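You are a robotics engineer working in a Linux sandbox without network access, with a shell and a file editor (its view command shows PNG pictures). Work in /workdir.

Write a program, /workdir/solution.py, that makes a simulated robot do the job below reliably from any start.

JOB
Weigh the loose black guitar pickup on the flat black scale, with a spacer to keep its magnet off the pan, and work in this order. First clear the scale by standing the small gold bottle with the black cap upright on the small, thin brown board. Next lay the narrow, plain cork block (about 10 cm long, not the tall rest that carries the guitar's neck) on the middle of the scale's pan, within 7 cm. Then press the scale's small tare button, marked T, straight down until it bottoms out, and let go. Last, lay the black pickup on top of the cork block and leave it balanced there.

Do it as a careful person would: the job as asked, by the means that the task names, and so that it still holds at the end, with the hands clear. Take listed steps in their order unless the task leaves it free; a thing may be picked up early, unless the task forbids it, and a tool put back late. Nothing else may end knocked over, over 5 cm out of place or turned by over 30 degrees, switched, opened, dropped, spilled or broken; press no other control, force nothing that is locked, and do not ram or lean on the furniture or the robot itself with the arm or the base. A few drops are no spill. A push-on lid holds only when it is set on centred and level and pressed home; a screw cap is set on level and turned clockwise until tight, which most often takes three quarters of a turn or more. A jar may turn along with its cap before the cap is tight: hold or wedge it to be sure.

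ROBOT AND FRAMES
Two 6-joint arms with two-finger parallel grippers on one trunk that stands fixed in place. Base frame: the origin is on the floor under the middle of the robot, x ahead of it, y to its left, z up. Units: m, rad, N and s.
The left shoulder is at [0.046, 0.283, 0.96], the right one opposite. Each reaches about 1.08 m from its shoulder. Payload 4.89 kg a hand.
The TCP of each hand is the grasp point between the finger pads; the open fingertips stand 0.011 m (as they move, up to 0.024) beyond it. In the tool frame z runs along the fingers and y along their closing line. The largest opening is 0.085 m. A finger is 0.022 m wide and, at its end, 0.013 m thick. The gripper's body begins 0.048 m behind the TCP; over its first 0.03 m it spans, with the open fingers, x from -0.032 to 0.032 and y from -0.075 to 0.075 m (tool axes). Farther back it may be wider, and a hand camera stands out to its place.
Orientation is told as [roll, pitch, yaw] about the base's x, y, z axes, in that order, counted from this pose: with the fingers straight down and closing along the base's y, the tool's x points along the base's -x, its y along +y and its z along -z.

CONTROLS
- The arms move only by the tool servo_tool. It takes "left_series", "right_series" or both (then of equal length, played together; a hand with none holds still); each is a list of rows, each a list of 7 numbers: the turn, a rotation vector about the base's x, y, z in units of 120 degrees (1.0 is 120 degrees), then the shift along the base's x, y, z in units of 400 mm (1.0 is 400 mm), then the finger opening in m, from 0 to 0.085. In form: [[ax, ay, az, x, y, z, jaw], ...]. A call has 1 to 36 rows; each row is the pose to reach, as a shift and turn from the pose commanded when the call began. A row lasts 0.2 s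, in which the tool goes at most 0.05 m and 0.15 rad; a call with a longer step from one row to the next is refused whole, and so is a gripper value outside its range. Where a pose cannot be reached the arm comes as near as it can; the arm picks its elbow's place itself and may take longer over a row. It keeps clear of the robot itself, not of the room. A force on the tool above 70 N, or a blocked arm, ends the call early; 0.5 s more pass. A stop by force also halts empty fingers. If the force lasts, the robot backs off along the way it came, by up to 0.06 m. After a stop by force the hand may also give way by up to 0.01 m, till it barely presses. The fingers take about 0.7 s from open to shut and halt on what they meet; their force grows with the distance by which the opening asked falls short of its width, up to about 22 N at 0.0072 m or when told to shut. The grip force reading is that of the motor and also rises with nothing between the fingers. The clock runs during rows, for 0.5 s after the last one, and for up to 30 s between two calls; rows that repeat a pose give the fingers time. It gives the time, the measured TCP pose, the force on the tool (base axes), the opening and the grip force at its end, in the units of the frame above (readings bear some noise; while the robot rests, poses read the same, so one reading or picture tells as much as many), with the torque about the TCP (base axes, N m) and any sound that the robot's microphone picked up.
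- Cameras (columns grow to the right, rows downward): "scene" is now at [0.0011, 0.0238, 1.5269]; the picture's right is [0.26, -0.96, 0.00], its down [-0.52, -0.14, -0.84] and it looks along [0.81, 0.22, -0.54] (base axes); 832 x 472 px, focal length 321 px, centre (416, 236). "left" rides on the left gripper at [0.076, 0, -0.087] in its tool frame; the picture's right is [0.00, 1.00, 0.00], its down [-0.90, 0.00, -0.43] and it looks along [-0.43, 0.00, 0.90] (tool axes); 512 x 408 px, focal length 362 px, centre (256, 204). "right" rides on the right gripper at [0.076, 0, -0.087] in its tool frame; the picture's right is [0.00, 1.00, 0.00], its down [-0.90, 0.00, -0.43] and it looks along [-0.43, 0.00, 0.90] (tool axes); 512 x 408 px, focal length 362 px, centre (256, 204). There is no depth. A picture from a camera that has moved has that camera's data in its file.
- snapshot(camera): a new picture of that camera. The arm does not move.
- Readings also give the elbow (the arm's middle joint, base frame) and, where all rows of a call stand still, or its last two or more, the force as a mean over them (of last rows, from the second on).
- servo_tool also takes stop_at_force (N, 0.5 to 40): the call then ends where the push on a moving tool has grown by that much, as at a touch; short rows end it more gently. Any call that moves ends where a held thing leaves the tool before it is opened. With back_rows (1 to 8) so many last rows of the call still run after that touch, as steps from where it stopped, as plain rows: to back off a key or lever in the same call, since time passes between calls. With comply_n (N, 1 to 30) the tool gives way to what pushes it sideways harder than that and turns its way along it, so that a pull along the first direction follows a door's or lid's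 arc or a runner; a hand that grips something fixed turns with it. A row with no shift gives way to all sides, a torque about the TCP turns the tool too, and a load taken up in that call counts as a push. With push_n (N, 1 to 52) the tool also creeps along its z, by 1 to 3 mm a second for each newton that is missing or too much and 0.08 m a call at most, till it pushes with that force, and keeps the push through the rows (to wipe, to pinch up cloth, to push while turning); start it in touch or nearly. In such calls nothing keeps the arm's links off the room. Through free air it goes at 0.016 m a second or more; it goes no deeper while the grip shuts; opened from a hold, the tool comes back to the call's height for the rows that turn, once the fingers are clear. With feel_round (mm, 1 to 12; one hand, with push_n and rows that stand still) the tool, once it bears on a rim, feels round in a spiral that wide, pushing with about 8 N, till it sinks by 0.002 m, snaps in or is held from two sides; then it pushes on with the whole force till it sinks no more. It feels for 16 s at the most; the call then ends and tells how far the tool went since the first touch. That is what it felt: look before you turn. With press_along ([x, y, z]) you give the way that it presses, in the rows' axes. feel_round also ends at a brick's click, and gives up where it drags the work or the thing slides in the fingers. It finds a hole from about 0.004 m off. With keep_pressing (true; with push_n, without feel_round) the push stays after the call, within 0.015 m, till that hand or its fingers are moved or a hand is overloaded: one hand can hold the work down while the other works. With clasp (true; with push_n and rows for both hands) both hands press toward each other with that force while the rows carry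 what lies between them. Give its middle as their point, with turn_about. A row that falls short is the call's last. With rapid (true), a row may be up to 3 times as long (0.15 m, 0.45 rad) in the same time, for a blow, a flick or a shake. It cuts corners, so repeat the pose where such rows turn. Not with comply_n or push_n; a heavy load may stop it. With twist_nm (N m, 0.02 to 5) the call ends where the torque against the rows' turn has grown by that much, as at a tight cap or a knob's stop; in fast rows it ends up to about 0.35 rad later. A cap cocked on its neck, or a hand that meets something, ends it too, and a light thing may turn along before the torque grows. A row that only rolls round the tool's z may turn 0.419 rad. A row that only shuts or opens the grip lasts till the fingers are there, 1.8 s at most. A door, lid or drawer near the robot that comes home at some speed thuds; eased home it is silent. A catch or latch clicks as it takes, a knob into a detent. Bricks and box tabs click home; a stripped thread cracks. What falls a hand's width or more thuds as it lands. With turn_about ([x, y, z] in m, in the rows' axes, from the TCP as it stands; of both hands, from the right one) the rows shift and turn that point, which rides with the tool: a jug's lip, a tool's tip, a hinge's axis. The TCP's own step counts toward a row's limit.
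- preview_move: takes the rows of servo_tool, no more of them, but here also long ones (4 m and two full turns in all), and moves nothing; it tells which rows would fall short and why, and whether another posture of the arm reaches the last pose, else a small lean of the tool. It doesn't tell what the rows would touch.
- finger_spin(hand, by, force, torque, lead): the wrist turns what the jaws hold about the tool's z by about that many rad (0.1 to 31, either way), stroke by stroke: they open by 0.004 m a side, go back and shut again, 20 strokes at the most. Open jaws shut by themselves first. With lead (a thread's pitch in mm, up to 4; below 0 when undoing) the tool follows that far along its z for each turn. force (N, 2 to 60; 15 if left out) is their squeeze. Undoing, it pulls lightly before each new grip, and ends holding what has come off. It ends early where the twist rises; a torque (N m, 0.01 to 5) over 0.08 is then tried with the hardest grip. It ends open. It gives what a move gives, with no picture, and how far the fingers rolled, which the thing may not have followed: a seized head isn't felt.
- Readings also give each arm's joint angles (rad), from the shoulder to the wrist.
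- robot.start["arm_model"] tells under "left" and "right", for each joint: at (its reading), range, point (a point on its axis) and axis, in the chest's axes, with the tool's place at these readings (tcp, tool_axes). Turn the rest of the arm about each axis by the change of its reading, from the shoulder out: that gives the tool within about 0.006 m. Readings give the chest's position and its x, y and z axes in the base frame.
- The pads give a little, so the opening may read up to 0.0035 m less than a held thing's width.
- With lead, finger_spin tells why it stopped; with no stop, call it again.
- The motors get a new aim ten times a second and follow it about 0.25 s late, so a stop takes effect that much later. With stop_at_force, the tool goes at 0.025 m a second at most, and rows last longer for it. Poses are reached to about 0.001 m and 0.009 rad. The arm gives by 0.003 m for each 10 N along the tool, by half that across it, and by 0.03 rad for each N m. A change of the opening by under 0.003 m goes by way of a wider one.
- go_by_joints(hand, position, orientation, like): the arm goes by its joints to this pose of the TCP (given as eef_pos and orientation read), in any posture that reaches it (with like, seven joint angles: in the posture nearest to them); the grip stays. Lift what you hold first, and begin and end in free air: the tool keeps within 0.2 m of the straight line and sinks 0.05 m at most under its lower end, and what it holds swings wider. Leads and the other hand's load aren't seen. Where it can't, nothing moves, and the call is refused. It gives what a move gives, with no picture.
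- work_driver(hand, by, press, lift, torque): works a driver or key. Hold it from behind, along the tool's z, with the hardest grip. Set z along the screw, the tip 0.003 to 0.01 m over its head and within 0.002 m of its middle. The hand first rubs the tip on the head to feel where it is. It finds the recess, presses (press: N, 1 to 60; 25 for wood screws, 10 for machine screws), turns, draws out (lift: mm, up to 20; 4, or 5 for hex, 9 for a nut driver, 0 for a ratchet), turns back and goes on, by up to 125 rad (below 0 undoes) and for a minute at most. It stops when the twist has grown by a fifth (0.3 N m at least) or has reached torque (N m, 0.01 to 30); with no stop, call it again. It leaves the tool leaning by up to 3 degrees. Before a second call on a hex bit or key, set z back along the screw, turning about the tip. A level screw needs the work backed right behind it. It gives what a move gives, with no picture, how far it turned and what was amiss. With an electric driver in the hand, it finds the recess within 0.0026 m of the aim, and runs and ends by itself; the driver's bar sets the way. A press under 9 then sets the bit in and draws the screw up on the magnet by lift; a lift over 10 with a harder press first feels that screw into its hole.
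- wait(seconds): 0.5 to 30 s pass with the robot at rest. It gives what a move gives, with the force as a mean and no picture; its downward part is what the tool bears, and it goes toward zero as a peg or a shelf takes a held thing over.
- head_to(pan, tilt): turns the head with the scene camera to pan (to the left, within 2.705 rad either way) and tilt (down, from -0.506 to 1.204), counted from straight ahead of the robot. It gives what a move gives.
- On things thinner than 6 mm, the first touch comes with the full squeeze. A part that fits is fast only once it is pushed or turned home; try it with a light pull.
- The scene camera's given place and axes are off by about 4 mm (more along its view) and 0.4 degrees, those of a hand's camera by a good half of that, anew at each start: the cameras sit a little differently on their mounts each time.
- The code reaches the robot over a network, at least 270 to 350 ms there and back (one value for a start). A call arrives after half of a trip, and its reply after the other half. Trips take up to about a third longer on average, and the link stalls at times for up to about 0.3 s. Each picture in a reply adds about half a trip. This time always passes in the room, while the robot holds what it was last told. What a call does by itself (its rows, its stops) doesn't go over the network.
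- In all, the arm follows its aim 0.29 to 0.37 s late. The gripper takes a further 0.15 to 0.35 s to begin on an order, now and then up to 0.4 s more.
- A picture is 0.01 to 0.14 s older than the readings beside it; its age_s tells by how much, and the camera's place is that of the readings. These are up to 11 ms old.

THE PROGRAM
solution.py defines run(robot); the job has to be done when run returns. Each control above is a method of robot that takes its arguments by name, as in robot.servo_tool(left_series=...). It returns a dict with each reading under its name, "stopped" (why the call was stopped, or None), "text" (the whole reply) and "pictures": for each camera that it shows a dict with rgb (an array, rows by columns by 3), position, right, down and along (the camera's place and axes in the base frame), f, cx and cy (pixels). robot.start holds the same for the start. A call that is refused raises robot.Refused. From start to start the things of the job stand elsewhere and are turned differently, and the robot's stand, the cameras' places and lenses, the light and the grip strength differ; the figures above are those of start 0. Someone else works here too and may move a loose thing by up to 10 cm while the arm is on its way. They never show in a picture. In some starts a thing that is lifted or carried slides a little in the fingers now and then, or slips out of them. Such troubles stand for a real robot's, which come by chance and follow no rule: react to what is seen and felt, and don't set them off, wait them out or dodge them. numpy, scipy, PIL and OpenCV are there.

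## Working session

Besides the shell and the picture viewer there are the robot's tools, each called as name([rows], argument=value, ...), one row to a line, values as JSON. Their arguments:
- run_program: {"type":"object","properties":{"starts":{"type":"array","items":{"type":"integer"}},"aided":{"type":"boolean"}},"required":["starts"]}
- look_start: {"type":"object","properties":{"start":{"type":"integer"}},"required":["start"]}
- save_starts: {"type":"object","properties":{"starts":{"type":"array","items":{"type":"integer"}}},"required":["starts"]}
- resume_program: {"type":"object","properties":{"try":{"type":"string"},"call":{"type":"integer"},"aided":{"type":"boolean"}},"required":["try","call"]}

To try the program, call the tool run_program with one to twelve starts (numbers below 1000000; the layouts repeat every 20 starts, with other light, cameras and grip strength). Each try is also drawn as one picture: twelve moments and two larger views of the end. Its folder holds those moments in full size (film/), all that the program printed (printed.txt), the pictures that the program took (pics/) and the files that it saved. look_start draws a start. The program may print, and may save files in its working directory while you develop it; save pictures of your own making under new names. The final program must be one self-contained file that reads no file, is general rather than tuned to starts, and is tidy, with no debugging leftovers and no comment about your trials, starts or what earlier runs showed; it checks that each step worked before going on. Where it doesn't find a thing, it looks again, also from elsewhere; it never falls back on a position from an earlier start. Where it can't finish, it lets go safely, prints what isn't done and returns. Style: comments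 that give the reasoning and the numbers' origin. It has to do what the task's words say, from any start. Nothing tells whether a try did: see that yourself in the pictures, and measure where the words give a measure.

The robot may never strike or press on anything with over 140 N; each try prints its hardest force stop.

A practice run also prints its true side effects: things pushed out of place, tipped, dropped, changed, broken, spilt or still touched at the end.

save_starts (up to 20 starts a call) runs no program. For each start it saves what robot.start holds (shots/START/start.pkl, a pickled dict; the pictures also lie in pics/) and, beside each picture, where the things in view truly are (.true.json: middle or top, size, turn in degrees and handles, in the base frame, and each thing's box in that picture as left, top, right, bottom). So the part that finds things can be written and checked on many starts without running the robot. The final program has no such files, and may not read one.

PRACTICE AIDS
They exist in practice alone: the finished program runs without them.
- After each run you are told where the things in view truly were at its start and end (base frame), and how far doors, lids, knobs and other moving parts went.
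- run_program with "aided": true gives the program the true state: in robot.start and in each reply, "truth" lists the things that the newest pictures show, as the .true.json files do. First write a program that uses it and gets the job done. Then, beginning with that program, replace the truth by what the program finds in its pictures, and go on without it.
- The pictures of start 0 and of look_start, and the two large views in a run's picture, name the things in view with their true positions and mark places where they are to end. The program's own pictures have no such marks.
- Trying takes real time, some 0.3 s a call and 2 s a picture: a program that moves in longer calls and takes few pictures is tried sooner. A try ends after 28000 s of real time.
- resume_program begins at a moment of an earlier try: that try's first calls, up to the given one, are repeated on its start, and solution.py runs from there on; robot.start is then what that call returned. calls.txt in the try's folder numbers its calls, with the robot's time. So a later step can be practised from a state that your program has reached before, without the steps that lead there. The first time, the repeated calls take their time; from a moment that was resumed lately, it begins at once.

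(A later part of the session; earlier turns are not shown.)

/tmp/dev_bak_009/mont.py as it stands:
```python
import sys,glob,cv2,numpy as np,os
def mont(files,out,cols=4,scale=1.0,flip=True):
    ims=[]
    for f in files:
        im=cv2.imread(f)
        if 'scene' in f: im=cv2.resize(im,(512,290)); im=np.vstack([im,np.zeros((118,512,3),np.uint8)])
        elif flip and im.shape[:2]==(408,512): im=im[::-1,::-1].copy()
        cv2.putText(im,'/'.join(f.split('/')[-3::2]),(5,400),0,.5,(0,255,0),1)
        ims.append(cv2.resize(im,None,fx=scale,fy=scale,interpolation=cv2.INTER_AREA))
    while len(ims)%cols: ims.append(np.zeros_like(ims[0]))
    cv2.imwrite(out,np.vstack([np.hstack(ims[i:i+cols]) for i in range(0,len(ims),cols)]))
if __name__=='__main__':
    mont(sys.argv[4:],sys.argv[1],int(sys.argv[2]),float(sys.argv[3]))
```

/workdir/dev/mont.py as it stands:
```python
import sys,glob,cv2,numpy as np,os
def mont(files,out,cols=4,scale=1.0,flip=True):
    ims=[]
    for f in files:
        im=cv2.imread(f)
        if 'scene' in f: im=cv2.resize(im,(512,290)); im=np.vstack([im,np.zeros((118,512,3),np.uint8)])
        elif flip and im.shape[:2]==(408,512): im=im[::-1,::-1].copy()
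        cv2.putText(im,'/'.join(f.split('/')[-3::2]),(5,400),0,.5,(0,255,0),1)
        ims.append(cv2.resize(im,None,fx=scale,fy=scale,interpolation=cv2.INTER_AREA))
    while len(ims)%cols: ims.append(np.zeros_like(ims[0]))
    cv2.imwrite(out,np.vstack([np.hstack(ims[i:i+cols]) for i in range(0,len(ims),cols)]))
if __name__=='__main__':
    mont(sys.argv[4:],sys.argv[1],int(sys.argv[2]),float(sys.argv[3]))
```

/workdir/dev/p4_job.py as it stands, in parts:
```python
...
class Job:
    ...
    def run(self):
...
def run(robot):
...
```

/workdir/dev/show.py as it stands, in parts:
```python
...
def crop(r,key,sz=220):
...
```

run_program(starts=[330,331,332,333,334,335,336,337,338,339])

```text
start 330: the program ran to its end; ended at 211 s after 86 calls; force stops 0; side effects: none; picture: runs/028_start330/film.png
truly, at the start (base frame, m): gold touch-up bottle middle [0.828, -0.05, 0.909], turned -90.0 degrees; fibreboard offcut middle [0.73, 0.465, 0.863], turned -129.0 degrees; cork block middle [0.761, 0.114, 0.879], turned 179.0 degrees; parts scale pan top [0.828, -0.05, 0.878], turned -90.0 degrees; parts scale tare button middle [0.724, -0.105, 0.879], slid to -0.0 (shut 0.0, open 0.002); black spare pickup middle [0.782, -0.467, 0.87], turned -11.0 degrees
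truly, at the end (base frame, m): gold touch-up bottle middle [0.729, 0.468, 0.897], turned -78.0 degrees; fibreboard offcut middle [0.73, 0.465, 0.863], turned -129.0 degrees; cork block middle [0.827, -0.051, 0.897], turned 90.0 degrees; parts scale pan top [0.828, -0.05, 0.878], turned -90.0 degrees; black spare pickup middle [0.835, -0.043, 0.926], turned 90.0 degrees; gold touch-up bottle cap middle [0.729, 0.468, 0.928], turned -78.0 degrees
truly, parts that move: parts scale tare button slides from 0 (shut) to 2 (open) mm: -0 at the start, -0 to 2 on the way, -0 at the end; pickup selector switch turns from -22 (shut) to 22 (open) degrees: -0 at the start, -0 to -0 on the way, -0 at the end; bass thumbwheel turns from 0 (shut) to 360 (open) degrees: 0 at the start, 0 to 0 on the way, 0 at the end; tailpiece turns from 0 (shut) to 110 (open) degrees: -0 at the start, -0 to -0 on the way, -0 at the end; top tool chest drawer slides from 0 (shut) to 375 (open) mm: 0 at the start, 0 to 0 on the way, 0 at the end; neck volume knob turns from 0 (shut) to 300 (open) degrees: 0 at the start, 0 to 0 on the way, 0 at the end; second tool chest drawer slides from 0 (shut) to 375 (open) mm: 0 at the start, 0 to 0 on the way, 0 at the end; spare pot's shaft turns from 0 (shut) to 300 (open) degrees: 0 at the start, 0 to 0 on the way, 0 at the end
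Done: bottle on the board, cork on the pan, scale tared, pickup on the cork.

start 331: the program ran to its end; ended at 185 s after 79 calls; force stops 0; side effects: none; picture: runs/028_start331/film.png
truly, at the start (base frame, m): gold touch-up bottle middle [0.728, -0.05, 0.909], turned -90.0 degrees; fibreboard offcut middle [0.679, 0.424, 0.863], turned -47.0 degrees; cork block middle [0.694, 0.196, 0.879], turned -57.0 degrees; parts scale pan top [0.728, -0.05, 0.878], turned -90.0 degrees; parts scale tare button middle [0.624, -0.105, 0.879], slid to -0.0 (shut 0.0, open 0.002); black spare pickup middle [0.623, -0.484, 0.87], turned -57.0 degrees; gold touch-up bottle cap middle [0.728, -0.05, 0.94], turned -90.0 degrees; parts scale middle [0.71, -0.05, 0.869], turned -90.0 degrees; green battery middle [0.86, 0.015, 0.887], turned -90.0 degrees
truly, at the end (base frame, m): gold touch-up bottle middle [0.679, 0.423, 0.897], turned -83.0 degrees; fibreboard offcut middle [0.679, 0.424, 0.863], turned -47.0 degrees; cork block middle [0.728, -0.054, 0.897], turned -90.0 degrees; parts scale pan top [0.728, -0.05, 0.878], turned -90.0 degrees; black spare pickup middle [0.728, -0.056, 0.926], turned -89.0 degrees; gold touch-up bottle cap middle [0.679, 0.423, 0.928], turned -83.0 degrees
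truly, parts that move: parts scale tare button slides from 0 (shut) to 2 (open) mm: -0 at the start, -0 to 2 on the way, -0 at the end; pickup selector switch turns from -22 (shut) to 22 (open) degrees: -0 at the start, -0 to -0 on the way, -0 at the end; bass thumbwheel turns from 0 (shut) to 360 (open) degrees: 0 at the start, 0 to 0 on the way, 0 at the end; tailpiece turns from 0 (shut) to 110 (open) degrees: -0 at the start, -0 to -0 on the way, -0 at the end; top tool chest drawer slides from 0 (shut) to 375 (open) mm: 0 at the start, 0 to 0 on the way, 0 at the end; second tool chest drawer slides from 0 (shut) to 375 (open) mm: 0 at the start, 0 to 0 on the way, 0 at the end; third tool chest drawer slides from 0 (shut) to 375 (open) mm: 0 at the start, 0 to 0 on the way, 0 at the end
Done: bottle on the board, cork on the pan, scale tared, pickup on the cork.

start 332: the program ran to its end; ended at 185 s after 78 calls; force stops 0; side effects: none; picture: runs/028_start332/film.png
truly, at the start (base frame, m): gold touch-up bottle middle [0.778, 0.0, 0.909], turned -90.0 degrees; fibreboard offcut middle [0.821, 0.492, 0.863], turned -6.0 degrees; cork block middle [0.829, 0.345, 0.879], turned 83.0 degrees; parts scale pan top [0.778, 0.0, 0.878], turned -90.0 degrees; parts scale tare button middle [0.674, -0.055, 0.879], slid to -0.0 (shut 0.0, open 0.002); black spare pickup middle [0.758, -0.146, 0.87], turned 6.0 degrees; gold touch-up bottle cap middle [0.778, 0.0, 0.94], turned -90.0 degrees
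truly, at the end (base frame, m): gold touch-up bottle middle [0.825, 0.487, 0.897], turned -88.0 degrees; fibreboard offcut middle [0.821, 0.492, 0.863], turned -6.0 degrees; cork block middle [0.778, -0.005, 0.897], turned 89.0 degrees; parts scale pan top [0.778, 0.0, 0.878], turned -90.0 degrees; parts scale tare button middle [0.674, -0.055, 0.879], slid to -0.0 (shut 0.0, open 0.002); black spare pickup middle [0.776, -0.01, 0.926], turned 88.0 degrees; gold touch-up bottle cap middle [0.825, 0.487, 0.928], turned -88.0 degrees
truly, parts that move: parts scale tare button slides from 0 (shut) to 2 (open) mm: -0 at the start, -0 to 2 on the way, -0 at the end; spare pot's shaft turns from 0 (shut) to 300 (open) degrees: 0 at the start, 0 to 0 on the way, 0 at the end; pickup selector switch turns from -22 (shut) to 22 (open) degrees: -0 at the start, -0 to -0 on the way, -0 at the end; bass thumbwheel turns from 0 (shut) to 360 (open) degrees: 0 at the start, 0 to 0 on the way, 0 at the end; tailpiece turns from 0 (shut) to 110 (open) degrees: -0 at the start, -0 to -0 on the way, -0 at the end; top tool chest drawer slides from 0 (shut) to 375 (open) mm: 0 at the start, 0 to 0 on the way, 0 at the end; neck volume knob turns from 0 (shut) to 300 (open) degrees: 0 at the start, 0 to 0 on the way, 0 at the end; neck tone knob turns from 0 (shut) to 300 (open) degrees: 0 at the start, 0 to 0 on the way, 0 at the end
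Done: bottle on the board, cork on the pan, scale tared, pickup on the cork.

start 333: the program ran to its end; ended at 192 s after 79 calls; force stops 0; side effects: none; picture: runs/028_start333/film.png
truly, at the start (base frame, m): gold touch-up bottle middle [0.778, 0.0, 0.909], turned -90.0 degrees; fibreboard offcut middle [0.731, 0.391, 0.863], turned 64.0 degrees; cork block middle [0.845, 0.158, 0.879], turned -82.0 degrees; parts scale pan top [0.778, 0.0, 0.878], turned -90.0 degrees; parts scale tare button middle [0.674, -0.055, 0.879], slid to -0.0 (shut 0.0, open 0.002); black spare pickup middle [0.675, -0.467, 0.87], turned 19.0 degrees; gold touch-up bottle cap middle [0.778, 0.0, 0.94], turned -90.0 degrees; parts scale middle [0.76, 0.0, 0.869], turned -90.0 degrees
truly, at the end (base frame, m): gold touch-up bottle middle [0.733, 0.389, 0.897], turned -90.0 degrees; fibreboard offcut middle [0.731, 0.391, 0.863], turned 64.0 degrees; cork block middle [0.774, -0.001, 0.897], turned -90.0 degrees; parts scale pan top [0.778, 0.0, 0.878], turned -90.0 degrees; black spare pickup middle [0.773, -0.008, 0.926], turned 91.0 degrees; gold touch-up bottle cap middle [0.733, 0.389, 0.928], turned -90.0 degrees
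truly, parts that move: parts scale tare button slides from 0 (shut) to 2 (open) mm: -0 at the start, -0 to 2 on the way, -0 at the end; spare pot's shaft turns from 0 (shut) to 300 (open) degrees: 0 at the start, 0 to 0 on the way, 0 at the end; pickup selector switch turns from -22 (shut) to 22 (open) degrees: -0 at the start, -0 to -0 on the way, -0 at the end; bass thumbwheel turns from 0 (shut) to 360 (open) degrees: 0 at the start, 0 to 0 on the way, 0 at the end; tailpiece turns from 0 (shut) to 110 (open) degrees: -0 at the start, -0 to -0 on the way, -0 at the end; top tool chest drawer slides from 0 (shut) to 375 (open) mm: 0 at the start, 0 to 0 on the way, 0 at the end; neck volume knob turns from 0 (shut) to 300 (open) degrees: 0 at the start, 0 to 0 on the way, 0 at the end; neck tone knob turns from 0 (shut) to 300 (open) degrees: 0 at the start, 0 to 0 on the way, 0 at the end
Done: bottle on the board, cork on the pan, scale tared, pickup on the cork.

start 334: the program ran to its end; ended at 186 s after 78 calls; force stops 0; side effects: none; picture: runs/028_start334/film.png
truly, at the start (base frame, m): gold touch-up bottle middle [0.828, -0.05, 0.909], turned -90.0 degrees; fibreboard offcut middle [0.807, 0.359, 0.863], turned -137.0 degrees; cork block middle [0.845, 0.137, 0.879], turned -13.0 degrees; parts scale pan top [0.828, -0.05, 0.878], turned -90.0 degrees; parts scale tare button middle [0.724, -0.105, 0.879], slid to -0.0 (shut 0.0, open 0.002); black spare pickup middle [0.837, -0.477, 0.87], turned 0.0 degrees; gold touch-up bottle cap middle [0.828, -0.05, 0.94], turned -90.0 degrees; parts scale middle [0.81, -0.05, 0.869], turned -90.0 degrees
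truly, at the end (base frame, m): gold touch-up bottle middle [0.812, 0.355, 0.897], turned -90.0 degrees; fibreboard offcut middle [0.807, 0.359, 0.863], turned -137.0 degrees; cork block middle [0.825, -0.053, 0.897], turned -90.0 degrees; parts scale pan top [0.828, -0.05, 0.878], turned -90.0 degrees; black spare pickup middle [0.828, -0.049, 0.926], turned 90.0 degrees; gold touch-up bottle cap middle [0.812, 0.355, 0.928], turned -90.0 degrees
truly, parts that move: parts scale tare button slides from 0 (shut) to 2 (open) mm: -0 at the start, -0 to 2 on the way, -0 at the end; pickup selector switch turns from -22 (shut) to 22 (open) degrees: -0 at the start, -0 to -0 on the way, -0 at the end; bass thumbwheel turns from 0 (shut) to 360 (open) degrees: 0 at the start, 0 to 0 on the way, 0 at the end; tailpiece turns from 0 (shut) to 110 (open) degrees: -0 at the start, -0 to -0 on the way, -0 at the end; top tool chest drawer slides from 0 (shut) to 375 (open) mm: 0 at the start, 0 to 0 on the way, 0 at the end; neck volume knob turns from 0 (shut) to 300 (open) degrees: 0 at the start, 0 to 0 on the way, 0 at the end; second tool chest drawer slides from 0 (shut) to 375 (open) mm: 0 at the start, 0 to 0 on the way, 0 at the end; soldering station switch turns from -20 (shut) to 20 (open) degrees: -20 at the start, -20 to -20 on the way, -20 at the end
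Done: bottle on the board, cork on the pan, scale tared, pickup on the cork.

start 335: the program ran to its end; ended at 181 s after 80 calls; force stops 0; side effects: none; picture: runs/028_start335/film.png
truly, at the start (base frame, m): gold touch-up bottle middle [0.728, -0.05, 0.909], turned -90.0 degrees; fibreboard offcut middle [0.735, 0.259, 0.863], turned -140.0 degrees; cork block middle [0.657, 0.126, 0.879], turned -88.0 degrees; parts scale pan top [0.728, -0.05, 0.878], turned -90.0 degrees; parts scale tare button middle [0.624, -0.105, 0.879], slid to -0.0 (shut 0.0, open 0.002); black spare pickup middle [0.756, -0.458, 0.87], turned 45.0 degrees; gold touch-up bottle cap middle [0.728, -0.05, 0.94], turned -90.0 degrees; parts scale middle [0.71, -0.05, 0.869], turned -90.0 degrees
truly, at the end (base frame, m): gold touch-up bottle middle [0.737, 0.255, 0.897], turned -87.0 degrees; fibreboard offcut middle [0.735, 0.259, 0.863], turned -140.0 degrees; cork block middle [0.728, -0.044, 0.897], turned -89.0 degrees; parts scale pan top [0.728, -0.05, 0.878], turned -90.0 degrees; black spare pickup middle [0.73, -0.041, 0.926], turned 91.0 degrees; gold touch-up bottle cap middle [0.737, 0.255, 0.928], turned -87.0 degrees
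truly, parts that move: parts scale tare button slides from 0 (shut) to 2 (open) mm: -0 at the start, -0 to 2 on the way, -0 at the end; pickup selector switch turns from -22 (shut) to 22 (open) degrees: -0 at the start, -0 to -0 on the way, -0 at the end; bass thumbwheel turns from 0 (shut) to 360 (open) degrees: 0 at the start, 0 to 0 on the way, 0 at the end; tailpiece turns from 0 (shut) to 110 (open) degrees: -0 at the start, -0 to -0 on the way, -0 at the end; top tool chest drawer slides from 0 (shut) to 375 (open) mm: 0 at the start, 0 to 0 on the way, 0 at the end; neck volume knob turns from 0 (shut) to 300 (open) degrees: 0 at the start, 0 to 0 on the way, 0 at the end; neck tone knob turns from 0 (shut) to 300 (open) degrees: 0 at the start, 0 to 0 on the way, 0 at the end; second tool chest drawer slides from 0 (shut) to 375 (open) mm: 0 at the start, 0 to 0 on the way, 0 at the end
Done: bottle on the board, cork on the pan, scale tared, pickup on the cork.

start 336: the program ran to its end; ended at 202 s after 90 calls; force stops 0; side effects: none; picture: runs/028_start336/film.png
truly, at the start (base frame, m): gold touch-up bottle middle [0.728, -0.05, 0.909], turned -90.0 degrees; fibreboard offcut middle [0.745, 0.277, 0.863], turned 113.0 degrees; cork block middle [0.689, 0.127, 0.879], turned -68.0 degrees; parts scale pan top [0.728, -0.05, 0.878], turned -90.0 degrees; parts scale tare button middle [0.624, -0.105, 0.879], slid to -0.0 (shut 0.0, open 0.002); black spare pickup middle [0.744, -0.41, 0.87], turned 85.0 degrees; gold touch-up bottle cap middle [0.728, -0.05, 0.94], turned -90.0 degrees; parts scale middle [0.71, -0.05, 0.869], turned -90.0 degrees
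truly, at the end (base frame, m): gold touch-up bottle middle [0.748, 0.277, 0.897], turned -78.0 degrees; fibreboard offcut middle [0.745, 0.277, 0.863], turned 113.0 degrees; cork block middle [0.729, -0.048, 0.897], turned -90.0 degrees; parts scale pan top [0.728, -0.05, 0.878], turned -90.0 degrees; black spare pickup middle [0.731, -0.048, 0.926], turned 91.0 degrees; gold touch-up bottle cap middle [0.748, 0.277, 0.928], turned -78.0 degrees
truly, parts that move: parts scale tare button slides from 0 (shut) to 2 (open) mm: -0 at the start, -0 to 2 on the way, -0 at the end; pickup selector switch turns from -22 (shut) to 22 (open) degrees: -0 at the start, -0 to -0 on the way, -0 at the end; bass thumbwheel turns from 0 (shut) to 360 (open) degrees: 0 at the start, 0 to 0 on the way, 0 at the end; tailpiece turns from 0 (shut) to 110 (open) degrees: -0 at the start, -0 to -0 on the way, -0 at the end; top tool chest drawer slides from 0 (shut) to 375 (open) mm: 0 at the start, 0 to 0 on the way, 0 at the end; second tool chest drawer slides from 0 (shut) to 375 (open) mm: 0 at the start, 0 to 0 on the way, 0 at the end; soldering station switch turns from -20 (shut) to 20 (open) degrees: -20 at the start, -20 to -20 on the way, -20 at the end; heat dial turns from 0 (shut) to 180 (open) degrees: 0 at the start, 0 to 0 on the way, 0 at the end
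Done: bottle on the board, cork on the pan, scale tared, pickup on the cork.

start 337: the program ran to its end; ended at 175 s after 79 calls; force stops 0; side effects: none; picture: runs/028_start337/film.png
truly, at the start (base frame, m): gold touch-up bottle middle [0.728, 0.0, 0.909], turned -90.0 degrees; fibreboard offcut middle [0.755, 0.548, 0.863], turned -52.0 degrees; cork block middle [0.631, 0.261, 0.879], turned 141.0 degrees; parts scale pan top [0.728, 0.0, 0.878], turned -90.0 degrees; parts scale tare button middle [0.624, -0.055, 0.879], slid to -0.0 (shut 0.0, open 0.002); black spare pickup middle [0.705, -0.444, 0.87], turned -112.0 degrees
truly, at the end (base frame, m): gold touch-up bottle middle [0.757, 0.547, 0.897], turned -90.0 degrees; fibreboard offcut middle [0.755, 0.548, 0.863], turned -52.0 degrees; cork block middle [0.726, -0.002, 0.897], turned 90.0 degrees; parts scale pan top [0.728, 0.0, 0.878], turned -90.0 degrees; parts scale tare button middle [0.624, -0.055, 0.879], slid to -0.0 (shut 0.0, open 0.002); black spare pickup middle [0.725, -0.004, 0.926], turned -88.0 degrees; gold touch-up bottle cap middle [0.757, 0.547, 0.928], turned -90.0 degrees
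truly, parts that move: parts scale tare button slides from 0 (shut) to 2 (open) mm: -0 at the start, -0 to 2 on the way, -0 at the end; spare pot's shaft turns from 0 (shut) to 300 (open) degrees: 0 at the start, 0 to 0 on the way, 0 at the end; pickup selector switch turns from -22 (shut) to 22 (open) degrees: -0 at the start, -0 to -0 on the way, -0 at the end; bass thumbwheel turns from 0 (shut) to 360 (open) degrees: 0 at the start, 0 to 0 on the way, 0 at the end; tailpiece turns from 0 (shut) to 110 (open) degrees: -0 at the start, -0 to -0 on the way, -0 at the end; top tool chest drawer slides from 0 (shut) to 375 (open) mm: 0 at the start, 0 to 0 on the way, 0 at the end; neck volume knob turns from 0 (shut) to 300 (open) degrees: 0 at the start, 0 to 0 on the way, 0 at the end; second tool chest drawer slides from 0 (shut) to 375 (open) mm: 0 at the start, 0 to 0 on the way, 0 at the end
Done: bottle on the board, cork on the pan, scale tared, pickup on the cork.

start 338: the program ran to its end; ended at 186 s after 79 calls; force stops 0; side effects: none; picture: runs/028_start338/film.png
truly, at the start (base frame, m): gold touch-up bottle middle [0.728, -0.05, 0.909], turned -90.0 degrees; fibreboard offcut middle [0.668, 0.292, 0.863], turned 14.0 degrees; cork block middle [0.729, 0.4, 0.879], turned -155.0 degrees; parts scale pan top [0.728, -0.05, 0.878], turned -90.0 degrees; parts scale tare button middle [0.624, -0.105, 0.879], slid to -0.0 (shut 0.0, open 0.002); black spare pickup middle [0.612, -0.478, 0.87], turned -107.0 degrees; gold touch-up bottle cap middle [0.728, -0.05, 0.94], turned -90.0 degrees; parts scale middle [0.71, -0.05, 0.869], turned -90.0 degrees
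truly, at the end (base frame, m): gold touch-up bottle middle [0.669, 0.294, 0.897], turned -96.0 degrees; fibreboard offcut middle [0.668, 0.292, 0.863], turned 14.0 degrees; cork block middle [0.73, -0.051, 0.897], turned -90.0 degrees; parts scale pan top [0.728, -0.05, 0.878], turned -90.0 degrees; black spare pickup middle [0.723, -0.057, 0.926], turned -90.0 degrees; gold touch-up bottle cap middle [0.669, 0.294, 0.928], turned -96.0 degrees
truly, parts that move: parts scale tare button slides from 0 (shut) to 2 (open) mm: -0 at the start, -0 to 2 on the way, -0 at the end; pickup selector switch turns from -22 (shut) to 22 (open) degrees: -0 at the start, -0 to -0 on the way, -0 at the end; bass thumbwheel turns from 0 (shut) to 360 (open) degrees: 0 at the start, 0 to 0 on the way, 0 at the end; tailpiece turns from 0 (shut) to 110 (open) degrees: -0 at the start, -0 to -0 on the way, -0 at the end; top tool chest drawer slides from 0 (shut) to 375 (open) mm: 0 at the start, 0 to 0 on the way, 0 at the end; neck volume knob turns from 0 (shut) to 300 (open) degrees: 0 at the start, 0 to 0 on the way, 0 at the end; neck tone knob turns from 0 (shut) to 300 (open) degrees: 0 at the start, 0 to 0 on the way, 0 at the end; second tool chest drawer slides from 0 (shut) to 375 (open) mm: 0 at the start, 0 to 0 on the way, 0 at the end
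Done: bottle on the board, cork on the pan, scale tared, pickup on the cork.

start 339: the program ran to its end; ended at 176 s after 79 calls; force stops 0; side effects: none; picture: runs/028_start339/film.png
truly, at the start (base frame, m): gold touch-up bottle middle [0.778, -0.05, 0.909], turned -90.0 degrees; fibreboard offcut middle [0.739, 0.472, 0.863], turned 101.0 degrees; cork block middle [0.683, 0.218, 0.879], turned 136.0 degrees; parts scale pan top [0.778, -0.05, 0.878], turned -90.0 degrees; parts scale tare button middle [0.674, -0.105, 0.879], slid to -0.0 (shut 0.0, open 0.002); black spare pickup middle [0.703, -0.488, 0.87], turned 7.0 degrees; gold touch-up bottle cap middle [0.778, -0.05, 0.94], turned -90.0 degrees; parts scale middle [0.76, -0.05, 0.869], turned -90.0 degrees
truly, at the end (base frame, m): gold touch-up bottle middle [0.74, 0.47, 0.897], turned -78.0 degrees; fibreboard offcut middle [0.739, 0.472, 0.863], turned 101.0 degrees; cork block middle [0.778, -0.053, 0.897], turned 90.0 degrees; parts scale pan top [0.778, -0.05, 0.878], turned -90.0 degrees; parts scale tare button middle [0.674, -0.105, 0.879], slid to -0.0 (shut 0.0, open 0.002); black spare pickup middle [0.781, -0.056, 0.926], turned 90.0 degrees; gold touch-up bottle cap middle [0.74, 0.47, 0.928], turned -78.0 degrees
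truly, parts that move: parts scale tare button slides from 0 (shut) to 2 (open) mm: -0 at the start, -0 to 2 on the way, -0 at the end; pickup selector switch turns from -22 (shut) to 22 (open) degrees: -0 at the start, -0 to -0 on the way, -0 at the end; bass thumbwheel turns from 0 (shut) to 360 (open) degrees: 0 at the start, 0 to 0 on the way, 0 at the end; tailpiece turns from 0 (shut) to 110 (open) degrees: -0 at the start, -0 to -0 on the way, -0 at the end; top tool chest drawer slides from 0 (shut) to 375 (open) mm: 0 at the start, 0 to 0 on the way, 0 at the end; neck volume knob turns from 0 (shut) to 300 (open) degrees: 0 at the start, 0 to 0 on the way, 0 at the end; second tool chest drawer slides from 0 (shut) to 375 (open) mm: 0 at the start, 0 to 0 on the way, 0 at the end; spare pot's shaft turns from 0 (shut) to 300 (open) degrees: 0 at the start, 0 to 0 on the way, 0 at the end
Done: bottle on the board, cork on the pan, scale tared, pickup on the cork.
```

```bash
cd /workdir && for d in runs/027_* runs/028_*; do echo -n "${d#runs/} snaps=$(grep -c snapshot $d/calls.txt) "; awk '{printf "%s", ($4=="snapshot"?"P":".")}' $d/calls.txt; echo; done; ls runs/027_start320 runs/027_start320/pics | head -50 | tr '\n' ' '; cat dev/allpics.py
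```

```text
027_start320 snaps=18 ..P.P..P.P.P.....P........P.P.P...P...........P.P......P..P.P...P........P..P.
027_start321 snaps=20 ..P.P..P.P.P.........P........P.P.P.P...P..........P.P......P.P..P.P...P......P..P.
027_start322 snaps=19 ..P.P..P.P.P.....P........P.P.P...P..........P.P......P..P.P.P...P.......P..P.
027_start323 snaps=19 ..P.P..P.P.P.......P.......P.P..P.P...P...........P.P......P.P.P...P........P..P.
027_start324 snaps=21 ..P.P..P.P.P.....P.......P.P.P.P.P.P...P..........P.P......P..P.P...P........P..P.
027_start325 snaps=21 ..P.P..P.P.P.....P.......P.P.P...P...........P.P......P..P.P.....P.P.P.....P.......P..P.
027_start326 snaps=18 ..P.P..P.P.P.....P.......P.P..P...P...........P.P......P.P.P...P........P..P.
027_start327 snaps=21 ..P.P..P.P.P.....P........P.P.P.P.P.P...P............P.P......P..P.P...P.........P..P.
027_start328 snaps=18 ..P.P..P.P.P....P.......P.P.P...P...........P.P......P..P.P...P.........P..P.
027_start329 snaps=18 ..P.P..P.P.P.......P.......P.P..P...P...........P.P......P.P.P...P........P.P.
028_start330 snaps=21 ..P.P..P.P.P.....P.......P.P..P.P.P..P..P............P.P......P..P.P...P.........P..P.
028_start331 snaps=18 ..P.P..P.P.P.......P.......P.P.P...P..........P.P......P..P.P...P.........P..P.
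028_start332 snaps=18 ..P.P..P.P.P.....P........P.P.P...P..........P.P......P.P..P...P.........P..P.
028_start333 snaps=18 ..P.P..P.P.P.....P........P.P.P...P...........P.P......P..P.P...P.........P..P.
028_start334 snaps=18 ..P.P..P.P.P.....P........P.P.P...P..........P.P......P..P.P...P.........P..P.
028_start335 snaps=18 ..P.P..P.P.P.....P........P.P..P...P...........P.P......P.P.P...P..........P..P.
028_start336 snaps=22 ..P.P..P.P.P.....P........P.P.P...P..........P.P......P..P.P.....P.P.P.P...P.........P..P.
028_start337 snaps=18 ..P.P..P.P.P.....P........P.P.P...P...........P.P......P..P.P...P.........P..P.
028_start338 snaps=18 ..P.P..P.P.P.....P.......P.P.P.....P..........P.P......P..P.P...P.........P..P.
028_start339 snaps=18 ..P.P..P.P.P.....P........P.P.P...P...........P.P......P..P.P...P.........P..P.
runs/027_start320: calls.txt film film.png pics printed.txt solution.py  runs/027_start320/pics: 000_left.json 000_left.png 000_right.json 000_right.png 000_scene.json 000_scene.png 003_right.json 003_right.png 006_right.json 006_right.png 010_left.json 010_left.png 013_left.json 013_left.png 015_left.json 015_left.png 024_left.json 024_left.png 036_left.json 036_left.png 039_left.json 039_left.png 042_left.json 042_left.png 047_left.json 047_left.png 063_left.json 063_left.png 065_left.json 065_left.png 074_left.json 074_left.png 078_right.json 078_right.png 081_right.json 081_right.png 086_right.json 086_right.png 096_right.json 096_right.png 100_left.json import sys,glob; sys.path.insert(0,'dev')
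from mont import mont
d='runs/%s_start%s'%tuple(sys.argv[1].split('_')); a,b=int(sys.argv[2]),int(sys.argv[3])
snaps=[int(l.split()[0]) for l in open(d+'/calls.txt') if 'snapshot' in l]
p=[f for f in sorted(glob.glob(d+'/pics/*.png')) if '/000_' not in f]
sel=[(c,f) for c,f in zip(snaps,p) if a<=c<=b]; print([c for c,f in sel])
mont([f for c,f in sel],'dev/m1.png',4 if len(sel)<=16 else 5,.75 if len(sel)<=16 else .6)
```

```bash
cd /workdir && cat dev/mont.py; cat > dev/finals.py <<'E'
import sys,glob
from PIL import Image,ImageDraw
ds=[d for r in sys.argv[1:] for d in sorted(glob.glob('runs/%s_start*'%r))]
W,H=320,255; M=Image.new('RGB',(W*5,H*((len(ds)+4)//5)))
for i,d in enumerate(ds):
    p=[f for f in sorted(glob.glob(d+'/pics/*.png')) if '/000_' not in f]
    im=Image.open(p[-2]).convert('RGB').crop((76,120,436,408)).resize((W,H)); ImageDraw.Draw(im).text((4,4),d.split('start')[1],fill='red'); M.paste(im,(i%5*W,i//5*H))
M.save('dev/m2.png')
E
python3 dev/finals.py 027 028; python3 dev/allpics.py 027_325 55 88
```

```text
import sys,glob,cv2,numpy as np,os
def mont(files,out,cols=4,scale=1.0,flip=True):
    ims=[]
    for f in files:
        im=cv2.imread(f)
        if 'scene' in f: im=cv2.resize(im,(512,290)); im=np.vstack([im,np.zeros((118,512,3),np.uint8)])
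        elif flip and im.shape[:2]==(408,512): im=im[::-1,::-1].copy()
        cv2.putText(im,'/'.join(f.split('/')[-3::2]),(5,400),0,.5,(0,255,0),1)
        ims.append(cv2.resize(im,None,fx=scale,fy=scale,interpolation=cv2.INTER_AREA))
    while len(ims)%cols: ims.append(np.zeros_like(ims[0]))
    cv2.imwrite(out,np.vstack([np.hstack(ims[i:i+cols]) for i in range(0,len(ims),cols)]))
if __name__=='__main__':
    mont(sys.argv[4:],sys.argv[1],int(sys.argv[2]),float(sys.argv[3]))
[55, 58, 60, 66, 68, 70, 76, 84, 87]
```

View /workdir/dev/m2.png

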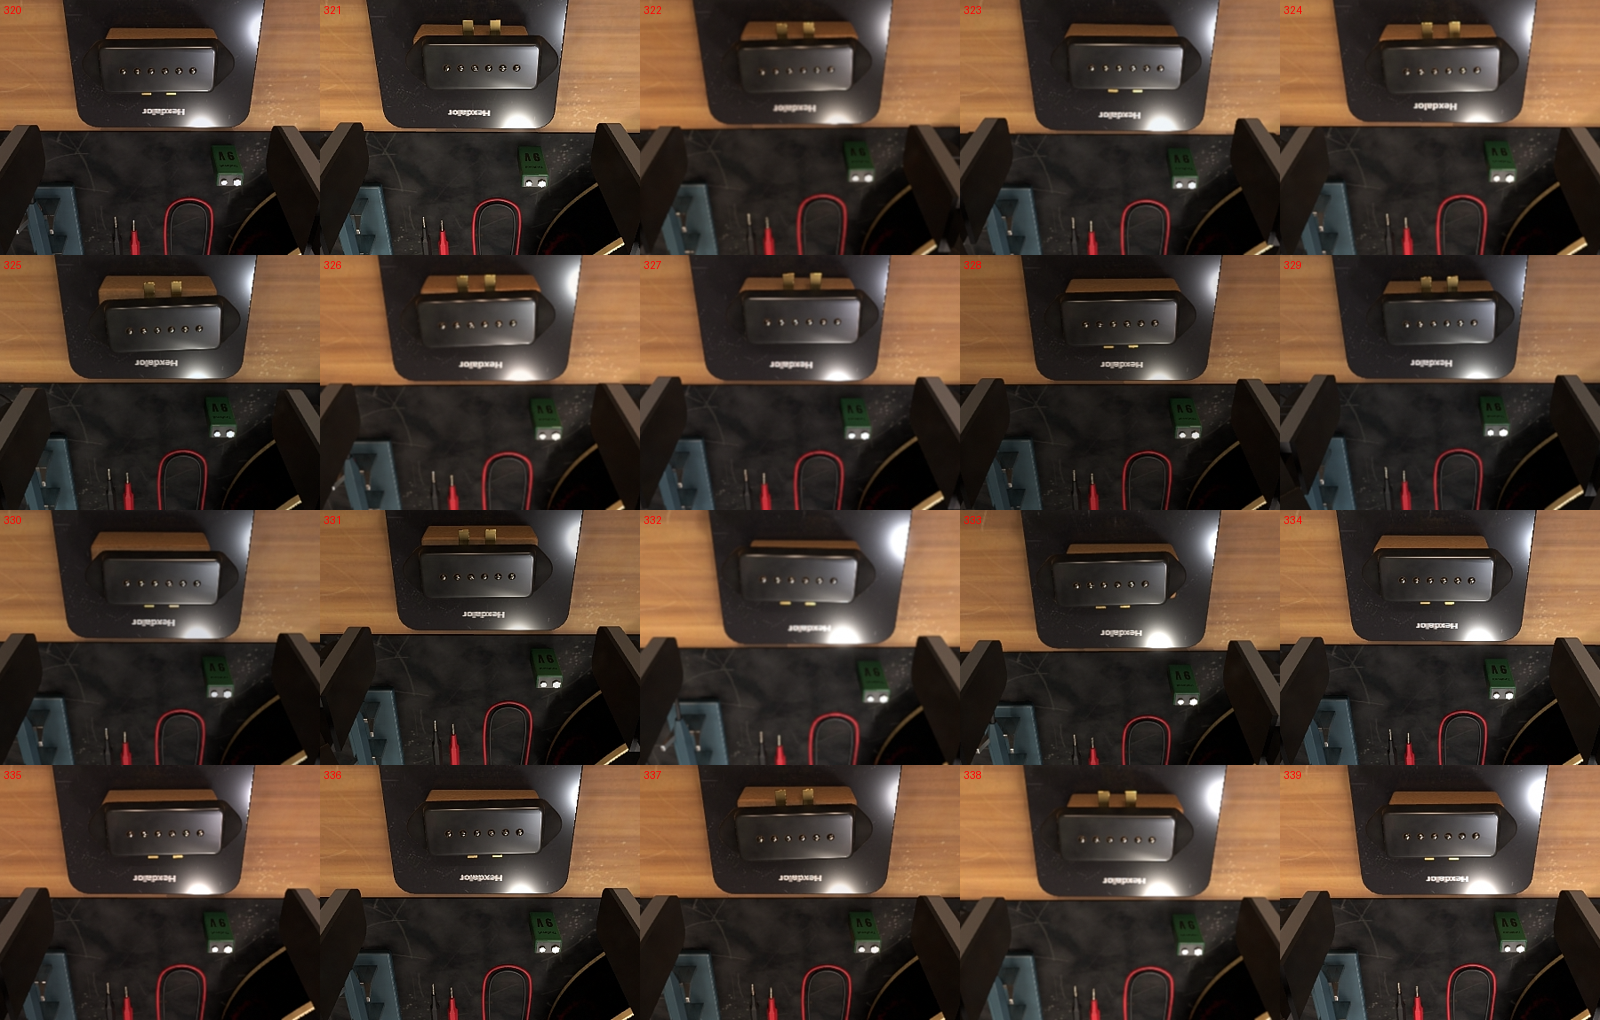

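View /workdir/dev/m1.png

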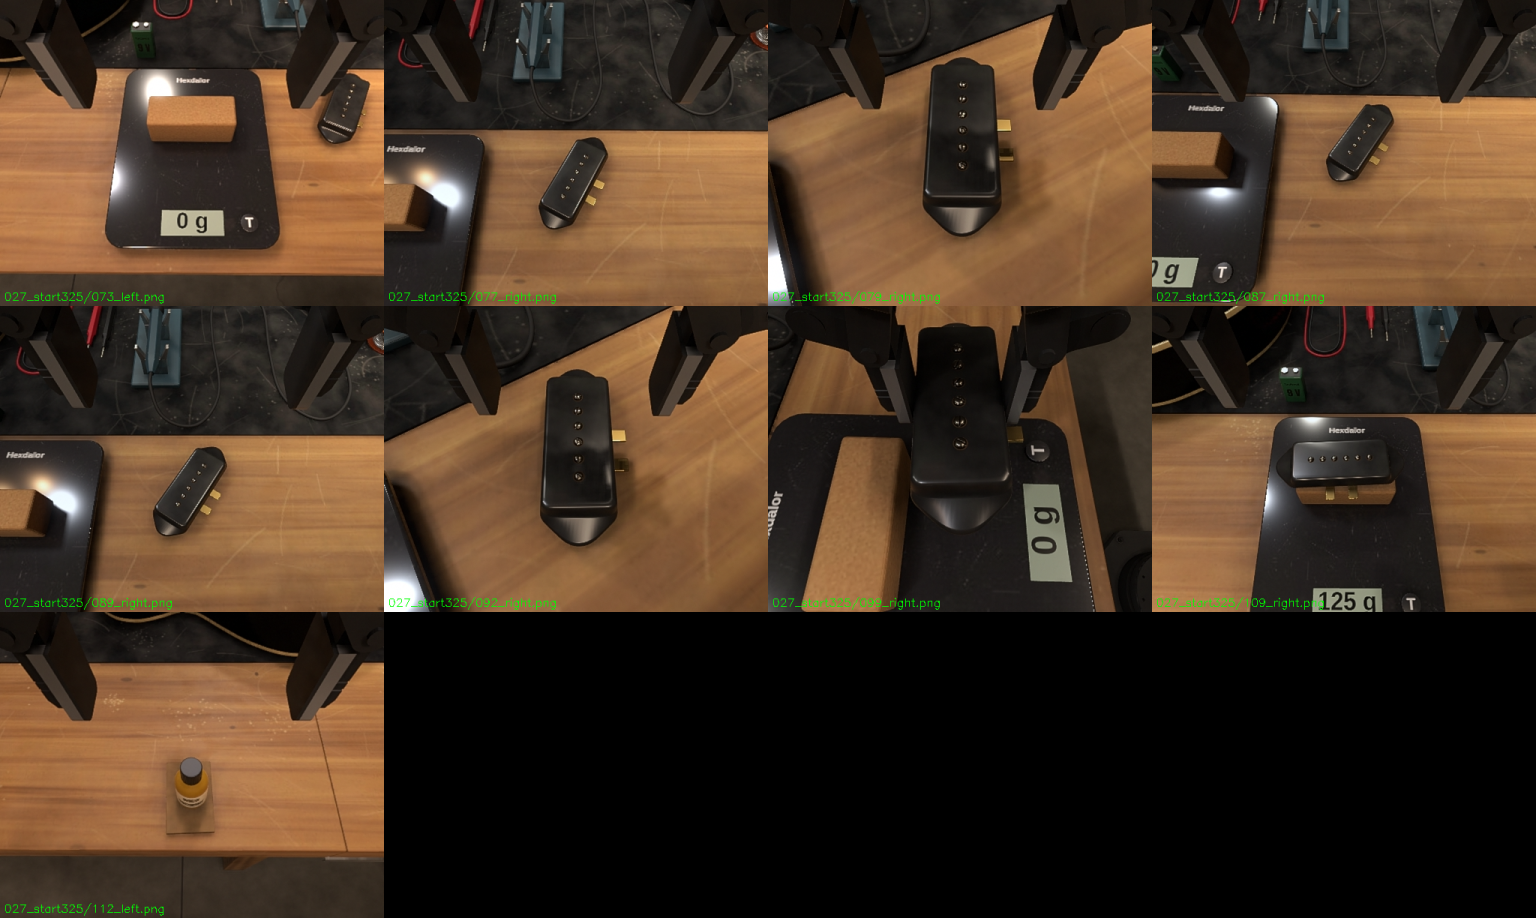

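```bash
cd /workdir && sed -i 's/.crop((76,120,436,408)).resize((W,H))/.rotate(180).crop((96,120,416,408)).resize((W,H))/; s/W,H=320,255/W,H=200,180/' dev/finals.py && python3 dev/finals.py 027 028; python3 - <<'E'
import sys,glob; sys.path.insert(0,'dev')
from mont import mont
def sel(run,a,b):
    d='runs/%s_start%s'%tuple(run.split('_'))
    p=[f for f in sorted(glob.glob(d+'/pics/*.png')) if '/000_' not in f]
    return p[a:b]
mont(sel('028_336',13,20)+sel('027_324',7,14)+sel('027_327',7,14)+sel('028_330',7,14)+sel('027_321',6,13),'dev/m1.png',7,.45)
E
sed -n 56,68p runs/027_start325/calls.txt | tr '\n' ';'; echo; sed -n 58,68p runs/028_start336/calls.txt | tr '\n' ';'
```

```text
56 117.5 s servo_tool;57 121.4 s servo_tool;58 121.8 s snapshot;59 125.7 s servo_tool;60 126.1 s snapshot;61 129.7 s servo_tool;62 132.2 s servo_tool;63 134.7 s servo_tool;64 136.6 s servo_tool;65 139.1 s servo_tool;66 139.4 s snapshot;67 142.5 s servo_tool;68 142.8 s snapshot;
58 125.7 s snapshot;59 130.8 s servo_tool;60 131.1 s snapshot;61 133.8 s servo_tool;62 136.5 s servo_tool;63 139.7 s servo_tool;64 141.7 s servo_tool;65 145.5 s servo_tool;66 145.8 s snapshot;67 148.4 s servo_tool;68 148.7 s snapshot;
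```

View /workdir/dev/m2.png

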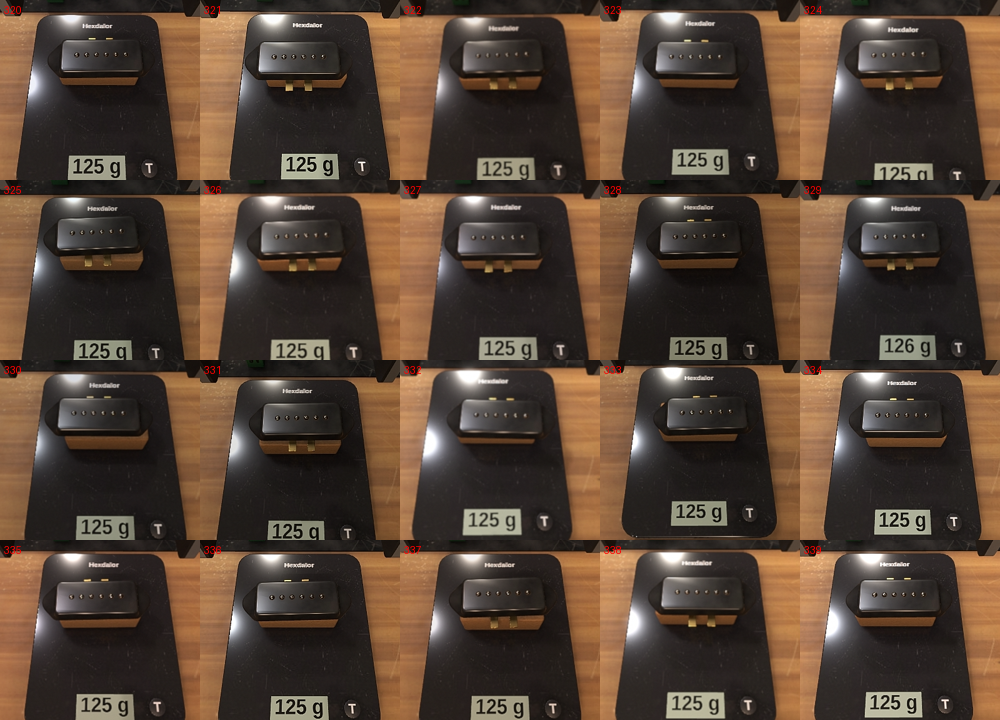

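View /workdir/dev/m1.png

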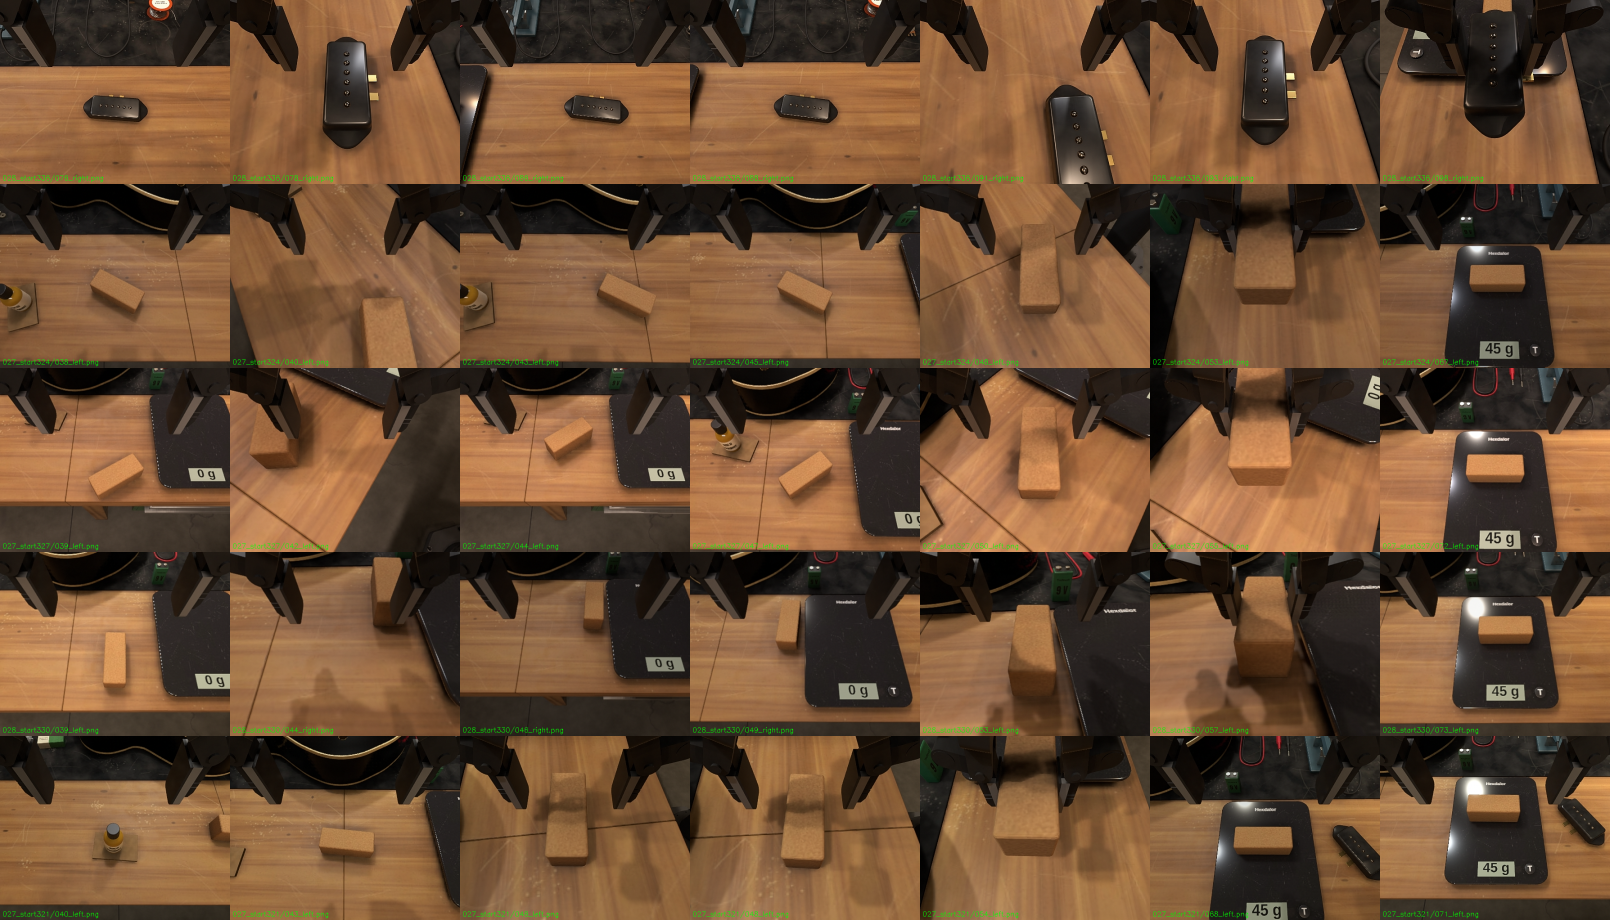

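```bash
cd /workdir && python3 - <<'E'
import sys,glob; sys.path.insert(0,'dev')
from mont import mont
def sel(run,a,b):
    d='runs/%s_start%s'%tuple(run.split('_'))
    p=[f for f in sorted(glob.glob(d+'/pics/*.png')) if '/000_' not in f]
    return p[a:b]
mont(sel('027_329',10,17)+sel('027_322',11,18)+sel('027_323',6,13)+sel('027_321',12,19)+sel('028_338',6,13),'dev/m1.png',7,.45)
E
```

```text
(no output)
```

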